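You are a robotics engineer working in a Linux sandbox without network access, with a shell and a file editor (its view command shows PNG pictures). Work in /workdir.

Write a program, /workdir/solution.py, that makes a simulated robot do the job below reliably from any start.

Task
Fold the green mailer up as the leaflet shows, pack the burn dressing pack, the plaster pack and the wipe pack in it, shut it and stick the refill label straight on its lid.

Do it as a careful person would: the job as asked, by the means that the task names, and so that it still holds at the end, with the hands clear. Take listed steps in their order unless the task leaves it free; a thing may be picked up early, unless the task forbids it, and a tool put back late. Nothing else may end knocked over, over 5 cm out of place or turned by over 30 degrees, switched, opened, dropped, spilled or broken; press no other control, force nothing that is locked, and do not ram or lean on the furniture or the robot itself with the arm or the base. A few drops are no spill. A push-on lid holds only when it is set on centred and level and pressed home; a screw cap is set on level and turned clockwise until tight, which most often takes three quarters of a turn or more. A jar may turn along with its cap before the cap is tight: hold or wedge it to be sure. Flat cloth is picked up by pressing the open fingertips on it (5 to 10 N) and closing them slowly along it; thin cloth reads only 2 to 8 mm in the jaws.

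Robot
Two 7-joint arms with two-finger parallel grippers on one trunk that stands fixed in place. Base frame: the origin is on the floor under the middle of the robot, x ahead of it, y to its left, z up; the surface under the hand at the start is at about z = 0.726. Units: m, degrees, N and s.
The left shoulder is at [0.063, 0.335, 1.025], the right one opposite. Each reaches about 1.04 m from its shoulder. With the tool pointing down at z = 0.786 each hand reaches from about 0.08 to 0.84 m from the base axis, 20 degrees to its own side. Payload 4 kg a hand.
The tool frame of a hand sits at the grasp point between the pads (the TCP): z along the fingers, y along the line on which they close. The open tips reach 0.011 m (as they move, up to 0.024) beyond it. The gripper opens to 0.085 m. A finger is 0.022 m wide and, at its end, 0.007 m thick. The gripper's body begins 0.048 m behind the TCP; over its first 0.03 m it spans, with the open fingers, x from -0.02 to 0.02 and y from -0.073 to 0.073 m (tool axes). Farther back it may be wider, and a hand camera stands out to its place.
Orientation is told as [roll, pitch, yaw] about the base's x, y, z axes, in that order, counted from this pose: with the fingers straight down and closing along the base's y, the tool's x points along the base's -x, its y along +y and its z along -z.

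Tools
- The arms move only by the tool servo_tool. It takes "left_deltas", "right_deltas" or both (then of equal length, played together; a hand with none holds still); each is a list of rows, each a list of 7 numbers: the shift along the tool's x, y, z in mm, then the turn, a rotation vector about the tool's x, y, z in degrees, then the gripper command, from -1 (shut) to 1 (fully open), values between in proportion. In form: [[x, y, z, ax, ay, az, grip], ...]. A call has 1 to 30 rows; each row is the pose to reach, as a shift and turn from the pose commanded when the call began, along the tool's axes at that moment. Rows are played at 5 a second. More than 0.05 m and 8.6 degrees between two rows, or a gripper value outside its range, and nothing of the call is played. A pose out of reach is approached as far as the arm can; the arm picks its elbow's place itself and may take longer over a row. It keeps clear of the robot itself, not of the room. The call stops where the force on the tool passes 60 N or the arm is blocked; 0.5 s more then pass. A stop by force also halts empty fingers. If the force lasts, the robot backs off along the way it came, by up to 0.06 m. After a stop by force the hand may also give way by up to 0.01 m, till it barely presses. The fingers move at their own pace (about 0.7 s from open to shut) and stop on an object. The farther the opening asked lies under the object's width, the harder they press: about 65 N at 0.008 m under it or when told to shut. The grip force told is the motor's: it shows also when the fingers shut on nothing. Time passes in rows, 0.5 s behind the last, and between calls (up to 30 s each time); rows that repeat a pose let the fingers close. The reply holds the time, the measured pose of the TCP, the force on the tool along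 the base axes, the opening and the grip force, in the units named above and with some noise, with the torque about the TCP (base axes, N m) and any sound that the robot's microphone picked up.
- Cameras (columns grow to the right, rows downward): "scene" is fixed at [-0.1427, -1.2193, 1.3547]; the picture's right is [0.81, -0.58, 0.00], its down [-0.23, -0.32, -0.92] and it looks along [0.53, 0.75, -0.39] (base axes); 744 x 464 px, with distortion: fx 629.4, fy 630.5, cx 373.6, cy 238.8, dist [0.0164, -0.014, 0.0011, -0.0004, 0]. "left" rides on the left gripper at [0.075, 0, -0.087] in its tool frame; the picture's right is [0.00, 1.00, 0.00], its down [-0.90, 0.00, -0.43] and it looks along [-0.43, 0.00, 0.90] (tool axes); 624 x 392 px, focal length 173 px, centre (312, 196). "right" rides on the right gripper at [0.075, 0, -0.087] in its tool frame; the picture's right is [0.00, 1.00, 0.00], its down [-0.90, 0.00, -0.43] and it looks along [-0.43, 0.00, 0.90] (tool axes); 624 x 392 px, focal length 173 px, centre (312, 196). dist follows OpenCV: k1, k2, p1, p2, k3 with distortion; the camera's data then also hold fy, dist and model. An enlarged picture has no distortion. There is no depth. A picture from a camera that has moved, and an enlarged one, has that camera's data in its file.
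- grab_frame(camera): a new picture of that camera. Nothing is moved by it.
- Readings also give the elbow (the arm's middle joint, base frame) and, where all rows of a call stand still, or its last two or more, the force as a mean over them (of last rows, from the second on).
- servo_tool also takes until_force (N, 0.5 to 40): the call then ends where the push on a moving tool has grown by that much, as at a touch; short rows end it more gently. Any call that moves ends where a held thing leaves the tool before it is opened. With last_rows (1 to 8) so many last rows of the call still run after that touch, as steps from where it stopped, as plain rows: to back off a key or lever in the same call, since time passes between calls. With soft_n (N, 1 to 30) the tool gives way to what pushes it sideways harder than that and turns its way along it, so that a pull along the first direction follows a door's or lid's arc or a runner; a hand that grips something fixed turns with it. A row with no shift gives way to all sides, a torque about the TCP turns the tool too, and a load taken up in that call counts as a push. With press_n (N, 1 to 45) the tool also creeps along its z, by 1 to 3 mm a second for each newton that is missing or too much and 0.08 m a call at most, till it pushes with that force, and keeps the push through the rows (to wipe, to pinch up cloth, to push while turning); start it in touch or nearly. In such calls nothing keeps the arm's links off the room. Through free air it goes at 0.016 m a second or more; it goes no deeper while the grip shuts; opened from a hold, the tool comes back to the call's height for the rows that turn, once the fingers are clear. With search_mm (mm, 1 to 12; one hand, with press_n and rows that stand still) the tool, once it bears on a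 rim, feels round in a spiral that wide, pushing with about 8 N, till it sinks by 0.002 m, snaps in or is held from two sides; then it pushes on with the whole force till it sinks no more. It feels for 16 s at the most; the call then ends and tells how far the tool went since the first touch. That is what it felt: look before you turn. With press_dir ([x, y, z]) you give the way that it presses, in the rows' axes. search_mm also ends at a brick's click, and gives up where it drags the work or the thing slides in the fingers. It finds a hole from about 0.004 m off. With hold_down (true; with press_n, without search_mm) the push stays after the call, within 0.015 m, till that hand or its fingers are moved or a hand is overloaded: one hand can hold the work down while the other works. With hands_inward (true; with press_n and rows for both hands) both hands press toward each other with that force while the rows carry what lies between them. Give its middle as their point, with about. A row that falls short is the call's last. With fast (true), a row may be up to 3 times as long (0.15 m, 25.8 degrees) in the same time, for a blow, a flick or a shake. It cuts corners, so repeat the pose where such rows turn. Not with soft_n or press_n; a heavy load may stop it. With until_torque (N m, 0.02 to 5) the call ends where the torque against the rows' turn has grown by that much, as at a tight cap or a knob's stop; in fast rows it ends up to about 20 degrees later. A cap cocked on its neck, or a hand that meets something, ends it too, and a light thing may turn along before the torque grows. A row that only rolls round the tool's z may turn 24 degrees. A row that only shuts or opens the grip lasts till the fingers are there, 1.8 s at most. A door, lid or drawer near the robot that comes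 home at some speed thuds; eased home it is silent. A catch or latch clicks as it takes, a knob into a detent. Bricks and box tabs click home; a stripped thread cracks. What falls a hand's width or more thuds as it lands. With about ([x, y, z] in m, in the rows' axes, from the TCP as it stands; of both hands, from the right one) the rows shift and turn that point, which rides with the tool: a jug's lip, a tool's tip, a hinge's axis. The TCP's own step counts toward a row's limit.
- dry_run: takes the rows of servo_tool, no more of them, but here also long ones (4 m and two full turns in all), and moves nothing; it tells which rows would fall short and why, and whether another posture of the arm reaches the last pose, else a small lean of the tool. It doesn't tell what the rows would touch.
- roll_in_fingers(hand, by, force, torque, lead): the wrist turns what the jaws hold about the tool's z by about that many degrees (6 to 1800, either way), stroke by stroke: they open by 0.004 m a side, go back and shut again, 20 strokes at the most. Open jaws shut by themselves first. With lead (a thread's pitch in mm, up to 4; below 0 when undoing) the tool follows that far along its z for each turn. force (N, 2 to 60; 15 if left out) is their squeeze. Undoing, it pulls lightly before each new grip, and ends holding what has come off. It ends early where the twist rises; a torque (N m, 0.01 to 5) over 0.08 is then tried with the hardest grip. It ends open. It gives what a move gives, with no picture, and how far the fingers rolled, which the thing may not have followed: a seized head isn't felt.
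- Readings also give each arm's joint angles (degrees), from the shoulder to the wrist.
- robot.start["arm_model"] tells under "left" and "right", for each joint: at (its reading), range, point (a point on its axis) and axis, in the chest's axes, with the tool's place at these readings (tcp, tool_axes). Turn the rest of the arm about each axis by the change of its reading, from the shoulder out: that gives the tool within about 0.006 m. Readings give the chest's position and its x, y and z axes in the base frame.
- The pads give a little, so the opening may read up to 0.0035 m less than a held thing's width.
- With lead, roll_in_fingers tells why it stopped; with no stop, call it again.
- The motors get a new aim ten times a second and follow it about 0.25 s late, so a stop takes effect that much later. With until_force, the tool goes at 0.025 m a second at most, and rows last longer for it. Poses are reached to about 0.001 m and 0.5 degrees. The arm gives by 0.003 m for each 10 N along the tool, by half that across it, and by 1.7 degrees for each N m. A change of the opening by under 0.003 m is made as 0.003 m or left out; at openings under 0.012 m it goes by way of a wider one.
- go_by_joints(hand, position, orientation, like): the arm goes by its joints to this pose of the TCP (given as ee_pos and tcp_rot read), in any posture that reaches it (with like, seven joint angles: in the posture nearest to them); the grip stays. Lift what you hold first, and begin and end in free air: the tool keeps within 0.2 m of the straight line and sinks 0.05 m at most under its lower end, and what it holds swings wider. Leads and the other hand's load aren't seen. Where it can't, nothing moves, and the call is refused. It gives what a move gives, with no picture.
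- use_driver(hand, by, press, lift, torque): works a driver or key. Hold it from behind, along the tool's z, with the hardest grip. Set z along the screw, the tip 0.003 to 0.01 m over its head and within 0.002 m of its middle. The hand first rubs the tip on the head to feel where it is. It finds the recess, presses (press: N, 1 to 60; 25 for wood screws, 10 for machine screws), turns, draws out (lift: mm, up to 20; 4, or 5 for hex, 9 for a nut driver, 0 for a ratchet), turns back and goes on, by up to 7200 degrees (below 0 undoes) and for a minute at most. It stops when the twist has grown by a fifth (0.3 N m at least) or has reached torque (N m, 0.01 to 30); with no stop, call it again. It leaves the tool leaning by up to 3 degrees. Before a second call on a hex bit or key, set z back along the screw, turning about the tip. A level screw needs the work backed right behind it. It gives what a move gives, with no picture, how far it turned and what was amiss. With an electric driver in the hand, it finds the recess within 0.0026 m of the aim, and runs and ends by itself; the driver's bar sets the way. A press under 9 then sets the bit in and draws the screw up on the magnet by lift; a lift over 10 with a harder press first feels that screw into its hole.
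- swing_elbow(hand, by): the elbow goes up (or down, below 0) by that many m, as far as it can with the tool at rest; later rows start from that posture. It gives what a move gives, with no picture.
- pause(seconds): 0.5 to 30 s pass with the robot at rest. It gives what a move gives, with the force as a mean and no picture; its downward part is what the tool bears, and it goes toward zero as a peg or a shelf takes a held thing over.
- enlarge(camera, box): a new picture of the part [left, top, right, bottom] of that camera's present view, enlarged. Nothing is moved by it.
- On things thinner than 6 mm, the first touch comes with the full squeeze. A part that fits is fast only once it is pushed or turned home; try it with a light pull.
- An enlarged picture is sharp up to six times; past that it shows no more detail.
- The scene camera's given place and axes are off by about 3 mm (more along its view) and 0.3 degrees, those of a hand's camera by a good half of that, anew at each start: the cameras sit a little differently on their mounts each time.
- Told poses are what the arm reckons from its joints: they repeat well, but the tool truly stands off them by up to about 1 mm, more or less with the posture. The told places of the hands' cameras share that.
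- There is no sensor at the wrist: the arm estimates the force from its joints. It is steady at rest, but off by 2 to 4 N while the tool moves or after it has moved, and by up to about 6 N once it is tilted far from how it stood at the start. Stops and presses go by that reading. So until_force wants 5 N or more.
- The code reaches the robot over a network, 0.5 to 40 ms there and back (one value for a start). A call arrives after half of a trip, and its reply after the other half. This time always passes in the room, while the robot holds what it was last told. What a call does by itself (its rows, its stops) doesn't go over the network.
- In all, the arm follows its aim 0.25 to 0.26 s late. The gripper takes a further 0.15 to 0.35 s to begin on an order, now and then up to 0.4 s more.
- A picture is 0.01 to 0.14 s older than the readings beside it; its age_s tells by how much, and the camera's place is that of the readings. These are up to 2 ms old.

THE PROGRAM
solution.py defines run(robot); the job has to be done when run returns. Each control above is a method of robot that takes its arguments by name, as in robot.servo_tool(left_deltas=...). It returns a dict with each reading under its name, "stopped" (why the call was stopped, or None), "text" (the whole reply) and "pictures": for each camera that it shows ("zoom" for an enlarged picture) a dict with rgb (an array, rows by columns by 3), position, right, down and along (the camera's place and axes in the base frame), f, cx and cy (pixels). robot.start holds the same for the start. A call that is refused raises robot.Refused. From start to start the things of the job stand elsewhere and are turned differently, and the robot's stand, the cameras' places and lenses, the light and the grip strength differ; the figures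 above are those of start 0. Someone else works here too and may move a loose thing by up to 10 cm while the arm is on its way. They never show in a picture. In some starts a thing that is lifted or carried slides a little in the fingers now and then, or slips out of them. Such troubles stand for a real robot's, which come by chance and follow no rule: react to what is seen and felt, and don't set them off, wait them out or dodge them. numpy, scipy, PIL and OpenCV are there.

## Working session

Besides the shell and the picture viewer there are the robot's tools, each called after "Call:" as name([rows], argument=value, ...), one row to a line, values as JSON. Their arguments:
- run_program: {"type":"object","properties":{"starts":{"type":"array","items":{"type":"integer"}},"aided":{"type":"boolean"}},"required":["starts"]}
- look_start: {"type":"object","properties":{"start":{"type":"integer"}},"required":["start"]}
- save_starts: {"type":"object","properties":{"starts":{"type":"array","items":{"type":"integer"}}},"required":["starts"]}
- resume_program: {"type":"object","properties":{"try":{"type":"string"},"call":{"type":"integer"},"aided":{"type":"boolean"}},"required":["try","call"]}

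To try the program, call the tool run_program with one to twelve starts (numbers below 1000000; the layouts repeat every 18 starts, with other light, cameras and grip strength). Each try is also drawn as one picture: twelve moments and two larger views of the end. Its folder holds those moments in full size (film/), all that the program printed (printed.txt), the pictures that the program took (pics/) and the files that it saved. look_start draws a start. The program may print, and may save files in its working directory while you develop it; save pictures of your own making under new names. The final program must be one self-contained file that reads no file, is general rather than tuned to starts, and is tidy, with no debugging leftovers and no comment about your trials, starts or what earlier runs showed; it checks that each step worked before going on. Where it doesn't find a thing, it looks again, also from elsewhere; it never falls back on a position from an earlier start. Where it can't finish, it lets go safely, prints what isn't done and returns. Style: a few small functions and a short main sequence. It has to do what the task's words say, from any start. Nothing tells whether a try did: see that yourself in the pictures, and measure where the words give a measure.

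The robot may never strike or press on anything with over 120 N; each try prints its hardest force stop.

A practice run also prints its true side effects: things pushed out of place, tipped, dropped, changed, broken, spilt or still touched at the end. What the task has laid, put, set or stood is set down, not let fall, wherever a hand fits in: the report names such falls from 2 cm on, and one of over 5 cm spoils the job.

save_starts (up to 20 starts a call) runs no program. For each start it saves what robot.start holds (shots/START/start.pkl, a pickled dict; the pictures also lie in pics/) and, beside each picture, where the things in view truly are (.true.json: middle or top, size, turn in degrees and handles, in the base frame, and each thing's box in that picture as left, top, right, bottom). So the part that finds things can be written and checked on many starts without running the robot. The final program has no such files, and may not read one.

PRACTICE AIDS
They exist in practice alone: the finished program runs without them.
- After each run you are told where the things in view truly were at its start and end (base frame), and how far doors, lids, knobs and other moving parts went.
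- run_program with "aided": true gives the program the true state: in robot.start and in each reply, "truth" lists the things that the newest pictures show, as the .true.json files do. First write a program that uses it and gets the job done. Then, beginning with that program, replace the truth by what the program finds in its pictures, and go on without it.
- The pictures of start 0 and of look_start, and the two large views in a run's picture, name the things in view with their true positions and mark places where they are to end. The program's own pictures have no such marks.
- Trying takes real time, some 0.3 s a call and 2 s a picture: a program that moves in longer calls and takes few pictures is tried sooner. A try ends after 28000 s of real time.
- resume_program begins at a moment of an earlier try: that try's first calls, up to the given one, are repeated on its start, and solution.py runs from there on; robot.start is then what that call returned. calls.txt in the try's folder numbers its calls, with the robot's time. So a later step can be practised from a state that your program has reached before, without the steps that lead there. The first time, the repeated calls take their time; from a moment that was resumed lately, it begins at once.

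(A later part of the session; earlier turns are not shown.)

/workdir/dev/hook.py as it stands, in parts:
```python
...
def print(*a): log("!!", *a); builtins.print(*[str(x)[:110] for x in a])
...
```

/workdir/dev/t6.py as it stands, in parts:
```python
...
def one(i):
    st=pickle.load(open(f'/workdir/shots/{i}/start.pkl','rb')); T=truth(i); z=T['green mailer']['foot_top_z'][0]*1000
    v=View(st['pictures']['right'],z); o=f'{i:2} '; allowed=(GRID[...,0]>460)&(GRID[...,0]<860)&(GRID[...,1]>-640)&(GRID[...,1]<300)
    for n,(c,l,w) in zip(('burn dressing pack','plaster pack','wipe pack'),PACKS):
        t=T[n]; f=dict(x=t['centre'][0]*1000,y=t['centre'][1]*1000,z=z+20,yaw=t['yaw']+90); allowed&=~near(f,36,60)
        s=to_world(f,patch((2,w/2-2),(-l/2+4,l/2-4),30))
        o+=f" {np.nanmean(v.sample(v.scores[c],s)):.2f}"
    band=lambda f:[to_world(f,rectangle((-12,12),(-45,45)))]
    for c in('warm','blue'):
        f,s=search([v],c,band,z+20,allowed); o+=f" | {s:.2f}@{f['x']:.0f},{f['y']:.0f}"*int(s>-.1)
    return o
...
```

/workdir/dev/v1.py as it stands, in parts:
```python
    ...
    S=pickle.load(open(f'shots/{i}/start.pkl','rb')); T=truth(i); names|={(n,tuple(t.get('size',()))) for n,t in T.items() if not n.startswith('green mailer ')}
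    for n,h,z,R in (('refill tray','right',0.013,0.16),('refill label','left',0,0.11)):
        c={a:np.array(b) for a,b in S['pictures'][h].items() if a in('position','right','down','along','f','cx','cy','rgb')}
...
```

```bash
cd /workdir; head -45 runs/087_start126/log.txt | cut -c1-190
```

```text
1 approach/swing:380 t8 L[-222,233,351]F[0,-2,1]g85.3/0 q[27,11,14,88,1,66,-14] box[608,-90,-28,0] 
2 overview/jaws:347 t10 L[-220,235,338]F[-1,-1,0]g0.0/40 box[608,-90,-28,0] 
3 approach/swing:380 t17 R[-17,-156,351]F[-1,-1,-1]g85.3/0 q[13,12,-4,88,5,66,-18] box[608,-90,-28,0] 
4 overview/jaws:347 t19 R[-14,-154,339]F[0,-1,-1]g0.0/61 box[608,-90,-28,0] 
== fold the front wall after call 6
7 approach/swing:380 t22 R[88,-166,197]F[-2,0,-1]g0.0/61 q[6,37,1,73,0,70,-33] box[608,-90,-28,0] 
8 approach/swing:380 t25 L[-83,168,197]F[1,-2,1]g0.0/39 q[24,44,2,59,-2,77,6] box[608,-90,-28,0] 
9 fold_front/slide_blank:772 t26 L[-84,168,116]F[-1,2,-1]g0.0/40 R[87,-166,117]F[-1,0,-1]g0.0/61 box[608,-90,-28,0] 
  LOOK err [2.0, 1.5, -2.5, 0.2]  1s
14 fold_front/slide_blank:776 t28 L[-81,168,23]F[-3,-2,12]g0.0/39 R[86,-165,15]F[-1,0,-1]g0.0/61 box[608,-90,-28,0] 
15 slide_blank/feel:352 t29 L[-80,167,23]F[-1,-1,0]g0.0/40 box[608,-90,-28,0]  >> stopped in row 3 (left hand): the force on the tool changed by as much as was asked; the commanded pose now 
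16 slide_blank/feel:352 t32 R[86,-165,0]F[0,0,-1]g0.0/60 box[608,-90,-28,0]  >> stopped in row 11 (right hand): the force on the tool changed by as much as was asked; the commanded pose now 
17 fold_front/slide_blank:779 t34 L[-74,159,11]F[-2,1,3]g0.0/39 R[75,-154,11]F[-2,0,-3]g0.0/60 box[608,-90,-28,0] 
18 fold_front/slide_blank:780 t40 L[-174,62,11]F[2,0,-1]g0.0/39 R[60,-193,10]F[1,0,-2]g0.0/61 box[608,-90,-28,0] 
19 fold_front/slide_blank:780 t43 L[-198,36,11]F[2,0,1]g0.0/39 R[56,-200,10]F[-1,1,-1]g0.0/61 box[608,-90,-28,0] 
20 fold_front/slide_blank:781 t45 L[-205,39,212]F[0,0,-2]g0.0/40 R[62,-202,211]F[-2,2,-2]g0.0/61 box[608,-90,-28,0] 
  LOOK err [1.8, -3.7, 11.8, 0.3]  3s
29 approach/swing:380 t52 R[89,-169,212]F[-2,-1,-2]g0.0/61 q[5,36,0,71,0,73,-33] box[608,-90,-28,0] 
30 approach/swing:380 t54 L[-82,165,211]F[0,0,1]g0.0/39 q[25,44,6,57,-4,80,7] box[608,-90,-28,0] 
31 fold_front/slide_blank:772 t55 L[-81,165,131]F[1,-1,0]g0.0/40 R[89,-170,131]F[0,1,-2]g0.0/61 box[608,-90,-28,0] 
  LOOK err [1.3, -3.7, 11.8, 0.2]  2s
36 fold_front/slide_blank:776 t58 L[-83,165,28]F[0,-1,1]g0.0/40 R[88,-170,29]F[-1,2,-1]g0.0/61 box[608,-90,-28,0] 
37 slide_blank/feel:352 t60 L[-81,164,19]F[1,-1,-2]g0.0/39 box[608,-90,-28,0]  >> stopped in row 9 (left hand): the force on the tool changed by as much as was asked; the commanded pose now 
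38 slide_blank/feel:352 t64 R[88,-170,0]F[-2,0,-1]g0.0/61 box[608,-90,-28,0]  >> stopped in row 18 (right hand): the force on the tool changed by as much as was asked; the commanded pose now
39 fold_front/slide_blank:779 t66 L[-72,153,8]F[0,2,0]g0.0/39 R[77,-158,8]F[0,1,-1]g0.0/61 box[608,-90,-28,0] 
40 fold_front/slide_blank:780 t73 L[-175,60,10]F[0,2,0]g0.0/39 R[61,-192,9]F[0,0,-2]g0.0/60 box[608,-90,-28,0] 
41 fold_front/slide_blank:780 t75 L[-199,36,11]F[2,-1,0]g0.0/39 R[56,-200,9]F[0,1,-1]g0.0/60 box[608,-90,-28,0] 
42 fold_front/slide_blank:781 t78 L[-204,39,211]F[-1,0,0]g0.0/40 R[63,-202,209]F[1,0,-2]g0.0/61 box[608,-90,-28,0] 
  LOOK err [2.5, -2.9, 10.1, 0.1]  3s
51 approach/swing:380 t84 R[89,-169,210]F[0,0,-2]g0.0/61 q[4,36,-1,71,0,73,-33] box[608,-90,-28,0] 
52 approach/swing:380 t86 L[-81,166,208]F[0,-1,0]g0.0/40 q[26,44,8,57,-6,79,8] box[608,-90,-28,0] 
53 fold_front/slide_blank:772 t88 L[-81,166,130]F[0,-2,-1]g0.0/39 R[88,-169,129]F[-1,0,-1]g0.0/61 box[608,-90,-28,0] 
  LOOK err [1.6, -4.0, 10.1, 0.3]  1s
58 fold_front/slide_blank:776 t90 L[-82,164,27]F[0,-1,-1]g0.0/39 R[88,-170,28]F[-2,1,-1]g0.0/61 box[608,-90,-28,0] 
59 slide_blank/feel:352 t92 L[-81,164,20]F[-1,0,1]g0.0/40 box[608,-90,-28,0]  >> stopped in row 6 (left hand): the force on the tool changed by as much as was asked; the commanded pose now l
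60 slide_blank/feel:352 t96 R[88,-170,0]F[-1,0,0]g0.0/61 box[608,-90,-28,0]  >> stopped in row 17 (right hand): the force on the tool changed by as much as was asked; the commanded pose now 
61 fold_front/slide_blank:779 t98 L[-72,154,11]F[0,0,-2]g0.0/39 R[78,-159,9]F[-1,2,-3]g0.0/61 box[608,-90,-28,0] 
62 fold_front/slide_blank:780 t106 L[-175,62,10]F[0,1,1]g0.0/39 R[61,-193,9]F[0,-1,-2]g0.0/61 box[608,-90,-28,0] 
63 fold_front/slide_blank:780 t108 L[-198,36,9]F[1,-1,-2]g0.0/40 R[56,-200,9]F[0,2,-1]g0.0/61 box[608,-90,-28,0] 
64 fold_front/slide_blank:781 t111 L[-204,38,211]F[-2,0,-1]g0.0/40 R[63,-202,209]F[1,1,-2]g0.0/60 box[608,-90,-28,0] 
  LOOK err [2.4, -2.8, 10.6, 0.2]  3s
73 approach/swing:380 t117 R[89,-169,210]F[-2,0,-2]g0.0/61 q[5,36,0,71,0,72,-32] box[608,-90,-28,0] 
74 approach/swing:380 t119 L[-82,166,209]F[-1,-2,0]g0.0/39 q[28,44,11,57,-8,80,9] box[608,-90,-28,0] 
75 fold_front/slide_blank:772 t120 L[-81,166,130]F[-1,0,-1]g0.0/40 R[88,-169,130]F[-2,0,-1]g0.0/61 box[608,-90,-28,0] 
  LOOK err [2.0, -3.8, 10.6, 0.2]  2s
```

View /workdir/runs/087_start126/film.png

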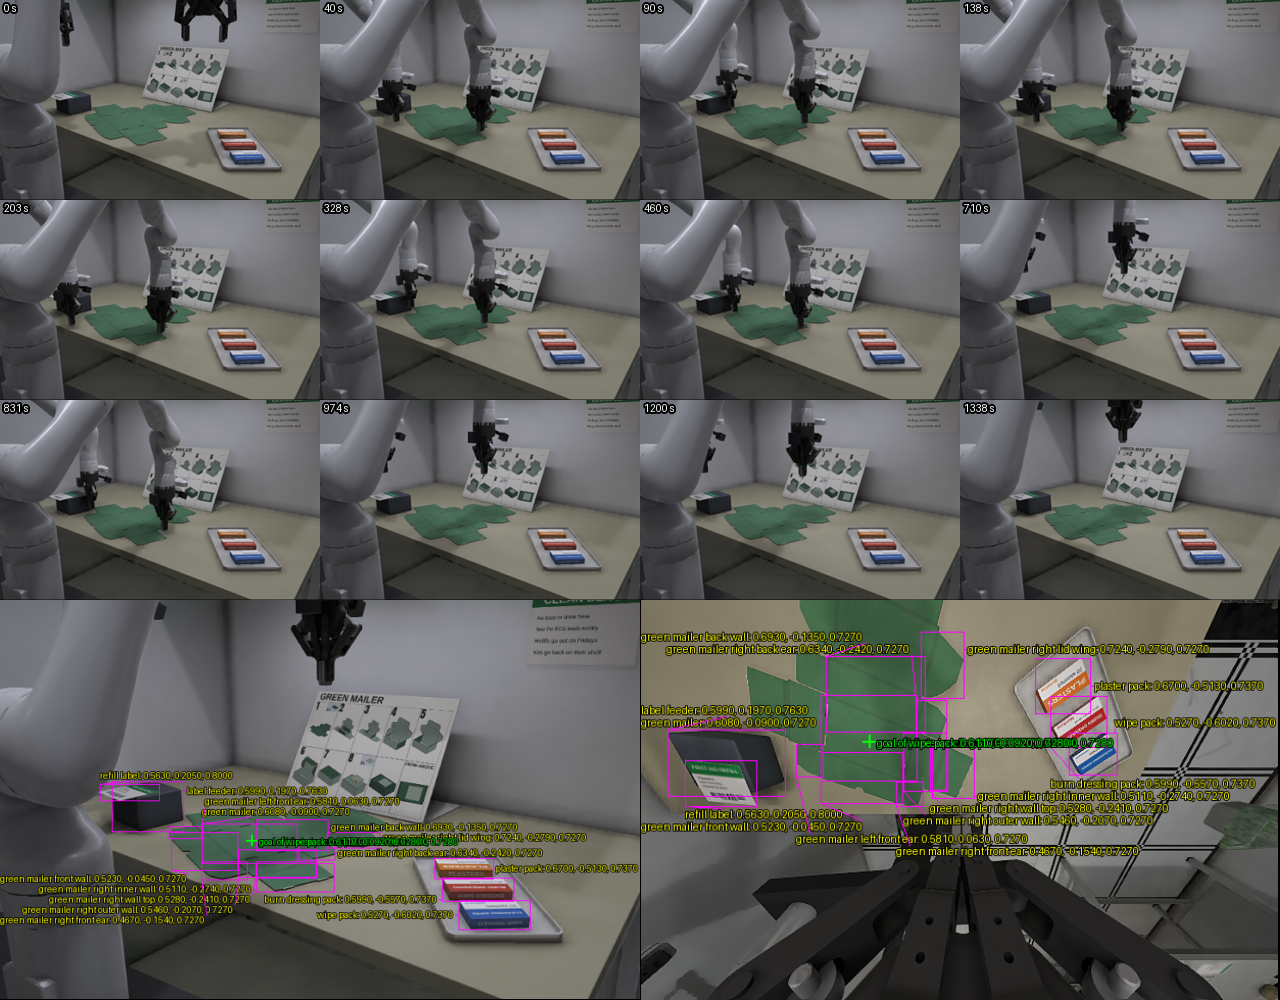

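```bash
cd /workdir && cat src/c_vision.py src/d_slide.py
```

```text
# ---------------------------------------------------------------- seeing

CELL = 4.0
GRID = np.stack(np.meshgrid(np.arange(240, 1040, CELL), np.arange(-900, 900, CELL),
                            indexing="ij"), -1)


def cells(points):
    index = ((points[..., :2] - GRID[0, 0]) / CELL).round().astype(int)
    return tuple(np.moveaxis(index.clip(0, np.subtract(GRID.shape[:2], 1)), -1, 0))


def patch(us, vs, count=12):
    """Points spread over a rectangle."""
    return level(np.stack(np.meshgrid(np.linspace(*us, count), np.linspace(*vs, count)), -1), 0)


def rectangle(us, vs):
    return patch(us, vs, 2).reshape(4, 3)[[0, 1, 3, 2]]


class View:
    """A hand camera's picture. Its colours are log ratios, counted from those of the table."""

    def __init__(self, picture, find_tint):
        self.eye, self.focal = vec(*picture["position"]) * 1000, picture["f"]
        self.axes = vec(picture["right"], picture["down"], picture["along"])
        self.centre = vec(picture["cx"], picture["cy"]) - 0.5
        r, g, b = cv2.split(np.log(cv2.GaussianBlur(picture["rgb"].astype("f4"), (0, 0), 0.7) + 3))
        self.colours = np.dstack([r - g, b - g, (r + g + b) / 3])
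        self.colours -= find_tint(self)
        red, blue, light = cv2.split(self.colours)
        green = np.clip(8 * np.minimum(-red - 0.2, 0.1 - blue - 0.35 * red), -1, 1)
        green[(light < -1.2) & (green < 0.5) | (light < -2.4)] = 0
        self.scores = {"green": green, "pale": -green,
                       "warm": np.where(light > -1.7, np.tanh(8 * (red - 0.08)), -1),
                       "blue": np.where(light > -1.7, np.tanh(7 * (blue - red.clip(-0.18) - 0.36)), -1)}

    def table_tint(self, table_z):
        seen = self.sample(self.colours, patch((460, 840), (-700, 500), 80) + (0, 0, table_z))
        seen = seen[(seen[..., 0] > -0.2) & (seen[..., 2] > 4)]
        check(len(seen), "the table is not in view")
        tint = np.median(seen, 0)
        for _ in range(5):
            off = np.linalg.norm((seen - tint)[:, :2], axis=1)
            tint = np.median(seen[off <= np.median(off)], 0)
        return tint

    def tint_against(self, other, table_z):
        """The tint that gives this picture the colours of another from the same place."""
        spots = level(GRID, table_z)
        off = self.sample(self.colours, spots) - other.sample(other.colours, spots)
        off = off[(other.sample(other.scores["pale"], spots) > 0.5) & np.isfinite(off).all(-1)]
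        check(len(off), "the table is not in view")
        return np.median(off, 0)

    def project(self, points):
        seen = (points - self.eye) @ self.axes.T
        return self.centre + self.focal * seen[..., :2] / np.maximum(seen[..., 2:], 10)

    def sample(self, image, points):
        return cv2.remap(image, self.project(points).astype("f4"), None, cv2.INTER_LINEAR,
                         borderValue=(np.nan,) * 3)

    def cover(self, colour, outlines):
        """How much of a colour the near faces of some cards take in, less the other colours."""
        mask = np.zeros(self.colours.shape[:2], "u1")
        for outline in outlines:
            normal = np.linalg.svd(outline - outline[0])[2][2]
            face = outline + normal * np.sign((self.eye - outline[0]) @ normal) * CARD / 2
            cv2.fillPoly(mask, [(self.project(face) * 16).round().astype("i4")], 255, cv2.LINE_AA, 4)
        return float((mask * self.scores[colour]).sum(dtype=float))


def snapshot(rig, side, around=None):
    """A hand camera's view, enlarged on some points if they are given."""
    def own_tint(view):
        if side not in rig.tints:
            rig.tints[side] = view.table_tint(rig.table_z)
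        return rig.tints[side]

    view = View(rig.call("grab_frame", camera=HANDS[side])["pictures"][HANDS[side]], own_tint)
    if around is None:
        return view
    spots, size = view.project(around).reshape(-1, 2), vec(*view.colours.shape[1::-1])
    corners = np.r_[(spots.min(0) - 12).clip(0, size - 60), (spots.max(0) + 12).clip(60, size)]
    reply = rig.call("enlarge", camera=HANDS[side], box=corners.astype(int).tolist())
    return View(reply["pictures"]["zoom"], lambda zoom: zoom.tint_against(view, rig.table_z))


def overview(rig, side, y, x=520):
    """Takes a hand high over the table, with its camera looking down."""
    rig.approach(side, [Pose((x, y, rig.table_z + 350), lean(0, 0, 15))])
    rig.jaws(side, 0)


def stand_back(rig, y, x=520):
    for side in sorted(HANDS, key=lambda side: side * (rig.aim[side].tip[1] - y)):
        overview(rig, side, y + 220 * side, x)


def mailer_outlines(box):
    frames = panel_frames(box)
    return [to_world(box, level(panel[3], 0) @ frames[name][0].T + frames[name][1])
            for name, panel in PANELS.items()]


def search(views, colour, shape, z, allowed=True):
    """Tries a flat shape all over the table in every turn; gives its best frame and mean score."""
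    plan = np.max([np.nan_to_num(view.sample(view.scores[colour], level(GRID, z)), nan=-0.5)
                   for view in views], 0)
    plan, found = np.where(allowed, plan, -1), []
    for yaw in range(-180, 180, 6):
        stamp = np.zeros((161, 161), "f4")
        for outline in shape(dict(x=0, y=0, z=0, yaw=yaw)):
            cv2.fillPoly(stamp, [(outline[:, 1::-1] / CELL + 80).round().astype("i4")], 1)
        match = cv2.filter2D(plan + 1, -1, stamp / stamp.sum(), borderType=cv2.BORDER_CONSTANT) - 1
        found.append((match.max(), *GRID.reshape(-1, 2)[match.argmax()], yaw))
    score, x, y, yaw = max(found)
    return dict(x=x, y=y, z=z, yaw=yaw), score


def fit(views, colour, shape, frame, polish=600, **steps):
    """Changes a frame's values, by ever smaller steps, till its shape covers a colour best."""
    def changed(counts):
        return {**frame, **{name: frame[name] + n * steps[name] for name, n in zip(steps, counts)}}

    def misfit(counts):
        trial = changed(counts)
        outlines, likely = shape(trial), all(-10 <= trial.get(name, 0) <= 115 for name in PANELS)
        doubt = 2000 * sum(abs(trial[name] - frame[name]) for name in steps if name in PANELS)
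        return doubt - sum(view.cover(colour, outlines) for view in views) if likely else 1e12

    steps = {"x": 6, "y": 6, "yaw": 3, **steps}
    counts, ways = np.zeros(len(steps)), np.eye(len(steps))
    best = misfit(counts)
    for scale in (1, 0.5, 0.25):
        before = None
        while best != before:
            before = best
            for way in np.r_[ways, -ways] * scale:
                if (value := misfit(counts + way)) < best:
                    counts, best = counts + way, value
    found = optimize.minimize(misfit, counts, method="Nelder-Mead", options=dict(
        initial_simplex=np.r_[[counts], counts + ways / 2], xatol=0.02, fatol=np.inf, maxfev=polish))
    return changed(found.x)


def look(rig, box, **creases):
    """Measures the mailer's place and its loose creases, given the angles that they should have."""
    def cover(frame):
        return sum(view.cover("green", mailer_outlines(frame)) for view in views)

    def matches(guess):
        match = functools.partial(fit, views, "green", mailer_outlines)
        around = [{**guess, **shifted(guess, *spot), "yaw": guess["yaw"] + turn}
                  for turn in (-25, 0, 25) for spot in patch((-105, 105), (-105, 105), 7).reshape(-1, 3)]
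        for rough in match(max(around, key=cover), 30), match(guess, 30, x=0, y=0, yaw=0, **loose):
            yield match(rough, **loose)

    unchanged = {crease: box.get(crease, 0) for crease in creases}
    box.update(creases)
    loose = {crease: 20 for crease in PANELS if crease in box and crease not in box["fixed"]}
    for _ in range(4):
        guesses = {**box, **creases}, {**box, **unchanged}
        outlines = [outline for guess in guesses for outline in mailer_outlines(guess)]
        views = [snapshot(rig, side, np.vstack(outlines)) for side in HANDS]
        hoped, other = (max(matches(guess), key=cover) for guess in guesses)
        box.update(other if cover(other) > 1.02 * cover(hoped) else hoped)
        if apart(box, guesses[0]) < 20:
            return
    raise Trouble("the mailer is not to be seen")


def find_printed(rig, side, colour, length, width, z, allowed):
    """Finds a thing by its coloured band. The frame is the band's, with the small print at -u."""
    def band(frame):
        return [to_world(frame, rectangle((-width / 2, width / 2), (-length / 2, length / 2)))]

    def colours(frame, us):
        spots = to_world(frame, patch(us, (-0.42 * length, 0.42 * length), 60))
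        return np.nan_to_num(view.sample(view.colours, spots)).T

    def small_print(frame):
        light = colours(frame, (-width / 2 - 21, -width / 2 - 3))[2]
        return np.minimum(abs(np.diff(light, 2)), 0.15).mean()

    frame, score = search([snapshot(rig, side)], colour, band, z, allowed)
    if score < 0.1:
        return None
    view = snapshot(rig, side, to_world(frame, rectangle((-45, 45), (-60, 60))))
    frame = fit([view], colour, band, frame)
    red, blue, _ = colours(frame, (-width / 3, width / 3)).mean((1, 2))
    frame["hue"] = azimuth((red + 0.05, blue - 0.13))
    return max(frame, {**frame, "yaw": wrap(frame["yaw"] + 180)}, key=small_print)


def near(frame, us, vs):
    """The cells of the table that lie within these distances of a frame's origin."""
    return (abs(to_frame(frame, level(GRID, 0))[..., :2]) < (us, vs)).all(-1)


# ---------------------------------------------------------------- the table

class Bench:
    """The table top as seen from above: its front edge and the room that is left on it."""

    def __init__(self, views, box):
        blank = np.zeros(GRID.shape[:2], "u1")
        for outline in mailer_outlines(box):
            cv2.fillPoly(blank, [np.stack(cells(outline)[::-1], 1).astype("i4")], 1)
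        blank = ndimage.binary_dilation(blank, iterations=3)
        red, blue, light = np.moveaxis([view.sample(cv2.GaussianBlur(view.colours, (0, 0), 1),
                                                    level(GRID, box["z"])) for view in views], 3, 0)
        foreign = np.where((light < -1.1) | (red > 0.2), 1, np.clip((blue - red) / 0.16, 0, 1))
        foreign[:, blank] = np.nan
        rise = np.nansum(sum(np.roll(foreign, k, 1) - np.roll(foreign, -k, 1) for k in (1, 3)), 0)
        line = level(np.outer(np.arange(-480, 480, CELL), (0, 1)), 0)
        self.edge = max((dict(x=x, y=0, z=0, yaw=yaw) for x in range(340, 500, 2)
                         for yaw in np.arange(-14, 14, 0.4)),
                        key=lambda edge: rise[cells(to_world(edge, line))].sum())
        taken = (np.fmin.reduce(foreign) > 0.45) & (self.depth(GRID) > 10)
        taken = ndimage.binary_opening(ndimage.binary_fill_holes(taken), np.ones((5, 5)))
        self.room = ndimage.distance_transform_edt(~taken) * CELL
        bare = GRID[(np.fmin.reduce(foreign) < 0.3) & (abs(self.depth(GRID) - 60) < 40)][:, 1]
        self.left_end = np.percentile(bare, 99)

    def depth(self, points):
        return (points[..., :2] - (self.edge["x"], 0)) @ heading(self.edge["yaw"])

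    def clearance(self, frame, points):
        return self.room[cells(to_world(frame, points))].min()

    def best_place(self, places, footprint, best_y=0):
        """Of the places with room enough for a footprint, the handiest."""
        return max(places, key=lambda place: min(self.clearance({**place, "z": 0}, footprint), 40)
                   - 0.05 * abs(place["y"] - best_y))

    def place_at_edge(self):
        spots = to_world(self.edge, [(130 - OVERHANG, v, 0) for v in range(-300, 300, 4)])
        return self.best_place([dict(x=x, y=y, yaw=self.edge["yaw"]) for x, y, _ in spots],
                               np.vstack([RIM, RIM + (40, 0, 0)]))

    def place_for_side(self, side):
        places = [dict(x=np.clip(63 + np.sqrt(660 ** 2 - (335 + abs(y)) ** 2), 520, 600), y=y, yaw=0)
                  for y in range(-240, 200, 4)]
        return self.best_place([{**place, "x": place["x"] + max(
            80 - self.depth(vec(place["x"], place["y"])), 0)} for place in places],
            patch((-70, 70), (-70, 320) if side == LEFT else (-225, 225), 40))

    def place_for_box(self, x):
        return self.best_place([dict(x=x, y=y, yaw=0) for y in range(-200, 200, 4)],
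                               patch((-70, 70), (-150, 130), 20), -44)

    def way(self, box, goal):
        """Frames that take the flat blank to a goal, round whatever else is on the table."""
        def middle(frame):
            return vec(frame["x"], frame["y"]) + 58 * heading(frame["yaw"])

        shift, turn = middle(goal) - middle(box), wrap(goal["yaw"] - box["yaw"])
        count = int(max(abs(turn) / 4, np.linalg.norm(shift) / 10)) + 2
        detours = patch((-120, 120), (-120, 120), 31)[..., :2]
        costs, stages = [], []
        for part in [0] * 10 + [*np.linspace(0, 1, count)] + [1] * 3:
            yaw = box["yaw"] + part * turn
            spots = middle(box) + part * shift + detours - 58 * heading(yaw)
            rim, notches = (spots[..., None, :] + points[:, :2] @ rot("z", yaw)[:2, :2].T
                            for points in (RIM, NOTCHES))
            order = np.argsort([askew(notch, yaw) for notch in NOTCHES])
            reach = [notches[..., k, :] - SHOULDERS[side][:2] for side, k in zip(HANDS, order[::3])]
            cost = (np.maximum(25 - self.room[cells(rim)].min(-1), 0) ** 2
                    + np.maximum(110 - self.depth(spots + 58 * heading(yaw)), 0) ** 2
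                    + np.maximum(28 - self.depth(notches).min(-1), 0)
                    + 0.5 * np.linalg.norm(reach, axis=-1).clip(680).sum(0)
                    + 0.2 * np.linalg.norm(detours, axis=-1))
            costs.append(cost + ndimage.minimum_filter(costs[-1], 3) if costs
                         else 1e9 * abs(detours).sum(-1))
            stages.append((spots, yaw))
        way, index = [], (15, 15)
        for cost, (spots, yaw) in zip(costs[::-1], stages[::-1]):
            steps = abs(detours - detours[index]).max(-1) < (9 if way else 1)
            index = np.unravel_index(np.where(steps, cost, np.inf).argmin(), cost.shape)
            way.insert(0, dict(x=spots[index][0], y=spots[index][1], yaw=yaw))
        return way


OVERHANG = 36
RIM = level(np.vstack([np.linspace(corner, following, 6) for *_, outline in PANELS.values()
                       for corner, following in zip(outline, outline[1:] + outline[:1])]), 0)
NOTCHES = vec(*itertools.product((-61.5, 61.5), (-151.5, 151.5)))


def survey(rig):
    """Finds the flat blank and maps the table."""
    for x in (520, 600, 440):
        stand_back(rig, 0, x)
        views = [snapshot(rig, side) for side in HANDS]
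        box, score = search(views, "green", mailer_outlines, rig.table_z)
        if score > 0.6:
            box = fit(views, "green", mailer_outlines, box, z=4)
            bench = Bench(views, box)
            rig.table_z, rig.width[LEFT] = box["z"], bench.left_end
            return bench, {**box, "fixed": set()}
    raise Trouble("the flat mailer is not to be seen")


def askew(notch, yaw):
    """How far a notch is from lying to the left of the blank's middle."""
    return abs(wrap(azimuth(notch) + yaw - 90))


def in_notch(frame, side, notch, slack, height):
    """The pose, in the base frame, of a fingertip in a corner between an ear and a side wall.

    To reach far, the wrist leans over the blank: a finger that leans away would ride up on it.
    """
    corner = to_world(frame, (*side * notch, height))
    ways = rot("z", frame["yaw"]).T * vec(*np.sign(side * notch), 1)[:, None]
    reach, camera = ways @ (corner - SHOULDERS[side]), frame["yaw"] + 180 * (notch[1] < 0)
    for away, tilt in itertools.product((0, 0.1, 0.3, 1), range(0, 41, 2)):
        outward = azimuth(np.maximum(reach, away * reach) @ ways)
        axes = rot("z", outward) @ lean(camera - outward, 0, tilt)
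        pose = Pose(corner + (tip_extent(axes, ways) + (slack, slack, 0)) @ ways, axes)
        if np.linalg.norm(pose.backed(HAND_LENGTH).tip - SHOULDERS[side]) < 700 + tilt / 3:
            break
    return pose


def slide_blank(rig, bench, box):
    """Two fingertips in opposite notches slide the blank till its front wall overhangs the edge."""
    def stretch(notch):
        angles = [askew(notch, frame["yaw"]) for frame in way]
        count = np.argmax(vec(*angles, 180) > 72)
        return count, -max(angles[:count + 1])

    def fingers(*stops):
        return {side: [in_notch({**box, **frame}, side, notch, *rest) for frame, *rest in stops]
                for side in HANDS}

    goal = bench.place_at_edge()
    for _ in range(8):
        box["yaw"] = wrap(box["yaw"])
        if "felt" in box and apart(box, goal) < 8 and abs(box["yaw"] - goal["yaw"]) < 3:
            return
        way = bench.way(box, goal)
        notch = max(NOTCHES, key=stretch)
        way = way[:stretch(notch)[0]]
        slide = [(frame, 1.2, -1) for frame in way + way[-1:] * 2]
        leave = [(way[-1], 6, 1), (way[-1], 6, 30), (way[-1], 6, 200)]
        paths = fingers((box, 12, 200), (box, 12, 0), *slide, *leave)
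        for side in sorted(HANDS, key=lambda side: -side * paths[side][0].tip[1]):
            rig.approach(side, paths[side], box["y"])
        rig.follow(fingers((box, 12, 120)))
        look(rig, box)
        if apart(box, way[0]) > 8:
            continue
        rig.follow(fingers((box, 12, 18)))
        rig.table_z = box["z"] = np.mean([rig.feel(side, 38) for side in HANDS
                                          if bench.depth(rig.aim[side].tip) > 8])
        rig.follow(fingers((box, 12, -1), (box, 1.2, -1)), step=5)
        rig.follow(fingers(*slide), step=9)
        rig.follow(fingers(*leave))
        box.update(way[-1], felt=True)
        look(rig, box)
    raise Trouble("the blank does not come to the table's edge")
```

```bash
cd /workdir && wc dev/clr.py dev/t12.py dev/fake.py && cat dev/clr.py dev/t12.py && cat dev/fake.py | cut -c1-220; ls shots | tr '\n' ' '; python3 - <<'E'
import json,glob
f=glob.glob('/workdir/shots/0/pics/*scene*.true.json')[0]
for t in json.load(open(f)):
    if isinstance(t,dict) and ('feeder' in t['name'] or 'label' in t['name'] or 'leaflet' in t['name'] or 'tray' in t['name']): print(t)
E
```

```text
  15   56  789 dev/clr.py
  12   47  758 dev/t12.py
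  52  182 3313 dev/fake.py
  79  285 4860 total
"""clearance of a left-hand Pose to the mailer's panels: clear(pose, creases)"""
import sys; sys.path.insert(0,'/workdir/dev')
import glob
exec(''.join(open(f).read() for f in sorted(glob.glob('/workdir/src/[a-z]_*.py'))))
A=np.array
src=open('/workdir/dev/chk.py').read(); exec(src[src.index('def _pts'):src.index('def clear')].replace('reach(g)','overreach(g)'))
SQ={k:90 for k in PANELS if k not in('lid','tuck')}
def clear(pose,lim=8,**cr):
    Fr=panel_frames({**SQ,**cr}); out={}
    for n,P in PTS.items():
        for k,d in sdf(P@Fr[n][0].T+Fr[n][1],(pose.tip,pose.axes,pose.gap)).items():
            if d.min()-1.5<lim: out[f'{k}-{n}']=round(d.min()-1.5)
    return out
def span(pose,x,y):
    return round(np.linalg.norm(pose.tcp()-285*pose.axes[:,2]+(x,y,726)-(63,335,1025)))
import sys; ids=sys.argv[1:]; sys.argv=sys.argv[:1]; __name__='x'
exec(open('/workdir/dev/fake.py').read())
_ap=Rig.approach
def ap(s,side,path,y=0):
    if len(path)>5:
        sp=[round(np.linalg.norm(p.tcp()-285*p.axes[:,2]-(63,335*side,1025))) for p in path]; tl=[round(np.degrees(np.arccos(min(1,-p.axes[2,2])))) for p in path]
        k=[0,1,*range(7,len(path)-3,5),-3,-1]
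        print('  ',HANDS[side][0],'m',round(s.rehearse(side,path,y)[1]),' '.join(f"({path[i].tip[0]:.0f},{path[i].tip[1]:.0f}){sp[i]}/{tl[i]}" for i in k))
    _ap(s,side,path,y)
Rig.approach=ap
for i in map(int,ids):
    r=Fake(i); T=truth(i); rig=Rig(r); bench,box=survey(rig); print(i,[round(box[k]) for k in ('x','y','yaw')]); slide_blank(rig,bench,box); print('  ',r.worst)
"""offline kinematic fake robot"""
import sys,os,pickle,json,glob
src=open('/workdir/solution.py').read().split('# ======== DEV HOOK')[0]; exec(compile(src,'solution.py','exec'))
import inspect
def truth(i):
    T={}
    for f in glob.glob(f'/workdir/shots/{i}/pics/*.true.json'):
        for t in json.load(open(f))['things']: T[t['name']]=t
    return T
class Fake:
    class Refused(Exception): pass
    def __init__(s,i):
        s.start=pickle.load(open(f'/workdir/shots/{i}/start.pkl','rb')); s.r=dict(s.start,text='',stopped=None); s.arms={HANDS[k]:Arm(s.start,k) for k in HANDS}; s.worst={}; s.step=''
    def set(s,h,p,R,g):
        pose=Pose(p+R[:,2]*overreach(0),R,0); q,el,miss=s.arms[h].follow(vec(s.r[h+'_joint angles']),pose,3); q=q[0]; L=s.arms[h].limits
        sp=np.minimum(q-L[:,0],L[:,1]-q); w=p-R[:,2]*285-(63,335*s.arms[h].side,1025)
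        m=sp.min() if miss[0]<3 else -miss[0]; k=(s.step,h[0])
        if m<s.worst.get(k,(99,))[0]:
            ln=[x.lineno for x in inspect.stack(0) if x.filename=='solution.py' and x.function not in('call','play','follow','move','prepare','approach','pinch','release')][:1]
            s.worst[k]=(round(m),f'q{sp.argmin()+1}',f'w{np.linalg.norm(w):.0f}',f'l{ln}')
        s.r.update({h+'_joint angles':q.clip(*L.T).tolist(),h+'_ee_pos':p/1000,h+'_tcp_rot':Rotation.from_matrix(R@DOWN).as_euler('xyz',degrees=True),h+'_finger_gap':max(g,3)/1000,h+'_grasp_force':5})
    def servo_tool(s,**kw):
        for h in('left','right'):
            p,R=vec(*s.r[h+'_ee_pos'])*1000,rot('xyz',s.r[h+'_tcp_rot'])@DOWN; last=np.zeros(7)
            assert len(kw.get(h+'_deltas',[]))<=30
            for d in kw.get(h+'_deltas',[]):
                d=vec(*d); assert np.linalg.norm((d-last)[:3])<50,'row too long'; last=d
                s.set(h,p+R@d[:3],R@Rotation.from_rotvec(d[3:6],degrees=True).as_matrix(),(d[6]+1)*42.5)
        return dict(s.r,text='click')
    def go_by_joints(s,hand,position,orientation,like):
        s.r[hand+'_joint angles']=like; s.set(hand,vec(*position)*1000,rot('xyz',orientation)@DOWN,s.r[hand+'_finger_gap']*1000); return dict(s.r)
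    def pause(s,seconds): return dict(s.r)
    def grab_frame(s,camera): return dict(s.r)
def look(rig,box,**c):
    box.update(c); f=inspect.stack(0)[1]
Rig.feel=lambda s,side,d:s.table_z
def find_pack(rig,bench,box,n): return see_pack(None,box,n,None)
def see_pack(view,box,n,allowed):
    t=T[('burn dressing pack','plaster pack','wipe pack')[n]]; x,y=vec(*t['centre'][:2])*1000; o=azimuth((x-63,y+335))+25*(box["y"]-y<300)
    return dict(x=x,y=y,z=box['z']+4,yaw=o+wrap(t['yaw']-o,180))
def find_label(rig,bench,box):
    t=T['refill label']; return dict(x=t['centre'][0]*1000,y=t['centre'][1]*1000,z=box['z']+75,yaw=t['yaw']+90)
def find_printed(*a): return True
def see_label(rig,z,a): return find_label(0,0,box)
def measure_label(rig,side,e,*a): return e
if __name__=='__main__':
  for i in map(int,sys.argv[1:]):
    r=Fake(i); T=truth(i); rig=Rig(r); bench,box=survey(rig); pl=[]
    for name,step,*a in STEPS:
        r.step=step.__name__+''.join(map(str,a)); step(rig,bench,box,*a); p=(round(box['x']),round(box['y']))
        if p not in pl: pl.append(p)
    print(i,pl,bench.left_end,' '.join(f"{k[0]}/{k[1]}:{','.join(map(str,v))}" for k,v in r.worst.items() if v[0]<4),flush=True)
0 1 10 11 12 13 14 15 16 17 18 19 2 20 21 22 23 24 25 26 27 28 29 3 30 31 32 33 34 35 36 37 4 5 6 7 8 9 
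```

```bash
cd /workdir && cat src/a_model.py | sed -n 1,135p
```

```text
"""Folds the green mailer, packs the three packs in it, shuts it and labels its lid.

Lengths are in mm and angles in degrees. A thing's frame is a dict with x, y, z and yaw; that
of the mailer also holds the angle of each crease. Its origin is on the table under the middle
of the base panel, with u toward the lid, v to the left and h up. Hand poses are written in such
a frame for the left hand; the right hand takes their mirror image.
"""
import contextlib
import functools
import itertools
import re

import cv2
import numpy as np
from scipy import ndimage, optimize
from scipy.spatial.transform import Rotation

LEFT, RIGHT = 1, -1
HANDS = {LEFT: "left", RIGHT: "right"}
SHOULDERS = {side: np.array([63.0, 335 * side, 1025]) for side in HANDS}
HAND_LENGTH = 309
DOWN = np.diag([-1.0, 1.0, -1.0])


class Trouble(Exception):
    """A step did not go as it should."""


class Refusal(Trouble):
    """The robot refused a call."""


def check(good, complaint):
    if not good:
        raise Trouble(complaint)


# ---------------------------------------------------------------- geometry

def vec(*values):
    return np.array(values, float)


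def rot(axis, angle):
    return Rotation.from_euler(axis, angle, degrees=True).as_matrix()


def heading(angle):
    return vec(np.cos(np.radians(angle)), np.sin(np.radians(angle)))


def azimuth(direction):
    return np.degrees(np.arctan2(direction[1], direction[0]))


def wrap(angle, period=360):
    return (angle + period / 2) % period - period / 2


def through(*stops):
    """Values that lead through these stops in even steps."""
    return [row for leg in zip(stops, stops[1:]) for row in np.linspace(*leg, 8, False)] + [stops[-1]]


def level(points, z):
    """Puts points of the plane at a height."""
    points = np.asarray(points, float)
    return np.concatenate([points, np.full(points.shape[:-1] + (1,), z)], -1)


def origin(frame):
    return vec(frame["x"], frame["y"], frame["z"])


def to_world(frame, points):
    return np.asarray(points) @ rot("z", frame["yaw"]).T + origin(frame)


def to_frame(frame, points):
    return (points - origin(frame)) @ rot("z", frame["yaw"])


def shifted(frame, *point):
    return dict(zip("xyz", to_world(frame, point)), yaw=frame["yaw"])


def apart(frame, other):
    return np.hypot(frame["x"] - other["x"], frame["y"] - other["y"])


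def lean(camera, out=0, near=0):
    """Tool axes: fingers down, camera at an azimuth, wrist leant outward and toward the robot."""
    return rot("y", -near) @ rot("x", -out) @ rot("z", camera + 180) @ DOWN


def overreach(gap):
    """How far the fingertips stand beyond the TCP at an opening."""
    return np.sqrt(57.5 ** 2 - (gap / 2 - 5.7) ** 2) - 33


class Pose:
    """The point between the ends of the fingers, the tool's axes and the opening."""

    def __init__(self, tip, axes, gap=0):
        self.tip, self.axes, self.gap = vec(*tip), axes, gap

    def tcp(self):
        return self.tip - self.axes[:, 2] * overreach(self.gap)

    def moved(self, *shift):
        return Pose(self.tip + shift, self.axes, self.gap)

    def backed(self, distance):
        return self.moved(*(-distance * self.axes[:, 2]))

    def opened(self, gap):
        return Pose(self.tip, self.axes, gap)

    def turned(self, turn, pivot=(0, 0, 0)):
        return Pose(turn @ (self.tip - pivot) + pivot, turn @ self.axes, self.gap)

    def mirrored(self, side=RIGHT):
        flip = np.diag([1.0, side, 1.0])
        return Pose(flip @ self.tip, flip @ self.axes @ flip, self.gap)

    def placed(self, frame, side):
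        return self.mirrored(side).turned(rot("z", frame["yaw"])).moved(*origin(frame))

    def toward(self, other, part):
        turn = Rotation.from_matrix(self.axes.T @ other.axes).as_rotvec()
        return Pose(self.tip + part * (other.tip - self.tip),
                    self.axes @ Rotation.from_rotvec(part * turn).as_matrix(),
                    self.gap + part * (other.gap - self.gap))
```

```bash
cd /workdir && python3 - <<'E'
src=open('/workdir/dev/chk.py').read(); print(src[src.index('def _pts'):src.index('def clear')])
import json,glob
for i in (0,):
    T={}
    for f in glob.glob(f'/workdir/shots/{i}/pics/*.true.json'):
        for t in json.load(open(f))['things']: T[t['name']]=t
    for n in ('label feeder','refill label','mailer leaflet','refill tray'):
        if n in T: print({k:v for k,v in T[n].items() if k in('name','centre','size','yaw','foot_top_z')})
E
for s in 127 145; do grep -B4 -A2 REFUSED runs/087_start$s/log.txt | cut -c1-170; done
```

```text
def _pts(poly):
    P=A(poly,float); out=[]
    for a,b in zip(P,np.roll(P,-1,0)): out+=list(np.linspace(a,b,int(np.linalg.norm(b-a)/2)+2))
    for u in np.arange(P[:,0].min(),P[:,0].max(),3):
        for v in np.arange(P[:,1].min(),P[:,1].max(),3):
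            if cv2.pointPolygonTest(P.astype('f4'),(u,v),False)>0: out.append((u,v))
    return np.c_[A(out),np.zeros(len(out))]
PTS={n:_pts(p[3]) for n,p in PANELS.items()}
def _box(Q,c,h):
    d=np.abs(Q-c)-h; return np.linalg.norm(np.maximum(d,0),axis=1)+np.minimum(d.max(1),0)
def _bar(Q,a,b,r,hx):
    a,b=A(a,float),A(b,float); q=Q[:,1:]; t=np.clip((q-a)@(b-a)/((b-a)@(b-a)),0,1); d=np.c_[np.linalg.norm(q-a-t[:,None]*(b-a),axis=1)-r,np.abs(Q[:,0])-hx]
    return np.linalg.norm(np.maximum(d,0),axis=1)+np.minimum(d.max(1),0)
def _cyl(Q,r,s0,s1):
    d=np.c_[np.hypot(Q[:,0],Q[:,1])-r,np.abs(Q[:,2]-(s0+s1)/2)-(s1-s0)/2]; return np.linalg.norm(np.maximum(d,0),axis=1)+np.minimum(d.max(1),0)
def sdf(P,key):
    p,R,g=key; Q=(P-A(p))@R; Q=np.c_[Q[:,0],np.abs(Q[:,1]),-Q[:,2]]; r=reach(g); y=g/2
    return {'pad':np.minimum(_box(Q,[0,y+2,19],[11,2,19]),_box(Q,[0,y+5,21],[10,3,17])),
     'link':np.minimum.reduce([_bar(Q,(y+8,36),(y+26,50),6,13),_bar(Q,(y+26,50),(13,r+77),6,19.5),_bar(Q,(y+40,55),(56+g*.12,r+66+g*.25),6,12),_bar(Q,(30,r+83),(56+g*.12,r+66+g*.25),6,12)]),
     'body':np.minimum(_cyl(Q,37.5,r+63,r+140),_cyl(Q,46,r+135,r+330)),
     'cam':np.minimum(_box(Q,[68,0,r+98],[26,15,19]),_box(Q,[50,0,r+150],[22,47,14])),'plug':_box(Q,[-55,0,r+128],[16,15,24])}

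{'name': 'label feeder', 'centre': [0.599, 0.197, 0.763], 'size': [0.12, 0.118, 0.075], 'yaw': -102.0, 'foot_top_z': [0.725, 0.8]}
{'name': 'refill label', 'centre': [0.563, 0.205, 0.8], 'size': [0.102, 0.092, 0.0], 'yaw': -102.0, 'foot_top_z': [0.8, 0.801]}
{'name': 'refill tray', 'centre': [0.599, -0.557, 0.732], 'size': [0.156, 0.29, 0.014], 'yaw': 122.0, 'foot_top_z': [0.725, 0.739]}
18 fold_front/slide_blank:780 t47 L[74,-158,0]F[0,1,-1]g0.0/54 R[-75,157,1]F[3,-1,4]g0.0/41 box[610,-48,126,0] 
19 fold_front/slide_blank:780 t52 L[75,-158,2]F[4,2,-1]g0.0/58 R[-74,157,1]F[0,-2,4]g0.0/41 box[603,-77,86,0] 
20 fold_front/slide_blank:781 t54 L[81,-163,201]F[0,-1,-2]g0.0/55 R[-78,160,201]F[1,1,1]g0.0/42 box[602,-78,86,0] 
  LOOK err [0.2, 0.5, 0.3, 0.1]  2s
25 approach/swing:380 REFUSED it found no way there; nothing moved
26 approach/swing:380 t63 R[-260,105,401]F[2,2,0]g0.0/42 q[31,2,33,87,-2,76,2] box[602,-78,86,0] 
27 approach/swing:380 REFUSED it found no way there; nothing moved
!! Trying to fold the front wall: go_by_joints was refused: it found no way there; nothing moved.
28 let_go/release:401 t65 L[81,-163,202]F[0,-2,-2]g0.0/54 box[602,-78,86,0] 
--
271 f/put_in:1119 t632 R[-43,-231,211]F[1,2,2]g65.5/0 box[605,-34,2,0] 
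== pack the plaster pack after call 271
272 approach/swing:380 t635 R[-97,-362,350]F[1,2,1]g65.5/0 q[-13,10,-2,89,-2,67,11] box[605,-34,2,0] 
273 overview/jaws:347 t637 R[-95,-363,344]F[1,2,1]g0.0/50 box[605,-34,2,0] 
277 approach/swing:380 REFUSED it found no way there; nothing moved
278 approach/swing:380 t639 R[-135,-291,401]F[2,1,1]g0.0/51 q[-6,3,-6,86,0,76,0] box[605,-34,2,0] 
279 approach/swing:380 REFUSED it found no way there; nothing moved
!! Trying to pack the plaster pack: go_by_joints was refused: it found no way there; nothing moved.
280 approach/swing:380 t640 L[-77,222,351]F[2,-1,0]g0.0/54 q[60,15,52,86,-10,70,-8] box[605,-34,2,0] 
18 fold_front/slide_blank:780 t46 L[74,-158,0]F[2,3,2]g0.0/64 R[-75,159,0]F[2,-1,2]g0.0/65 box[609,-49,126,0]  dressing[614,-415,740,55,0] plaster[681,-463,740,53,0] wipe
19 fold_front/slide_blank:780 t52 L[75,-158,1]F[4,2,1]g0.0/70 R[-75,158,0]F[-1,-4,4]g0.0/65 box[602,-79,86,0] row=1
20 fold_front/slide_blank:781 t54 L[79,-162,201]F[0,-1,1]g0.0/63 R[-79,160,200]F[0,0,0]g0.0/65 box[601,-79,86,0] 
  LOOK err [-3.1, -1.4, -0.4, 0.2]  2s
25 approach/swing:380 REFUSED it found no way there; nothing moved
26 approach/swing:380 t64 R[-259,103,401]F[2,2,1]g0.0/64 q[-3,3,-3,86,0,76,0] box[601,-79,86,0] 
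27 approach/swing:380 REFUSED it found no way there; nothing moved
!! Trying to fold the front wall: go_by_joints was refused: it found no way there; nothing moved.
28 let_go/release:401 t65 L[79,-162,202]F[0,-1,0]g0.0/63 box[601,-79,86,0] 
```

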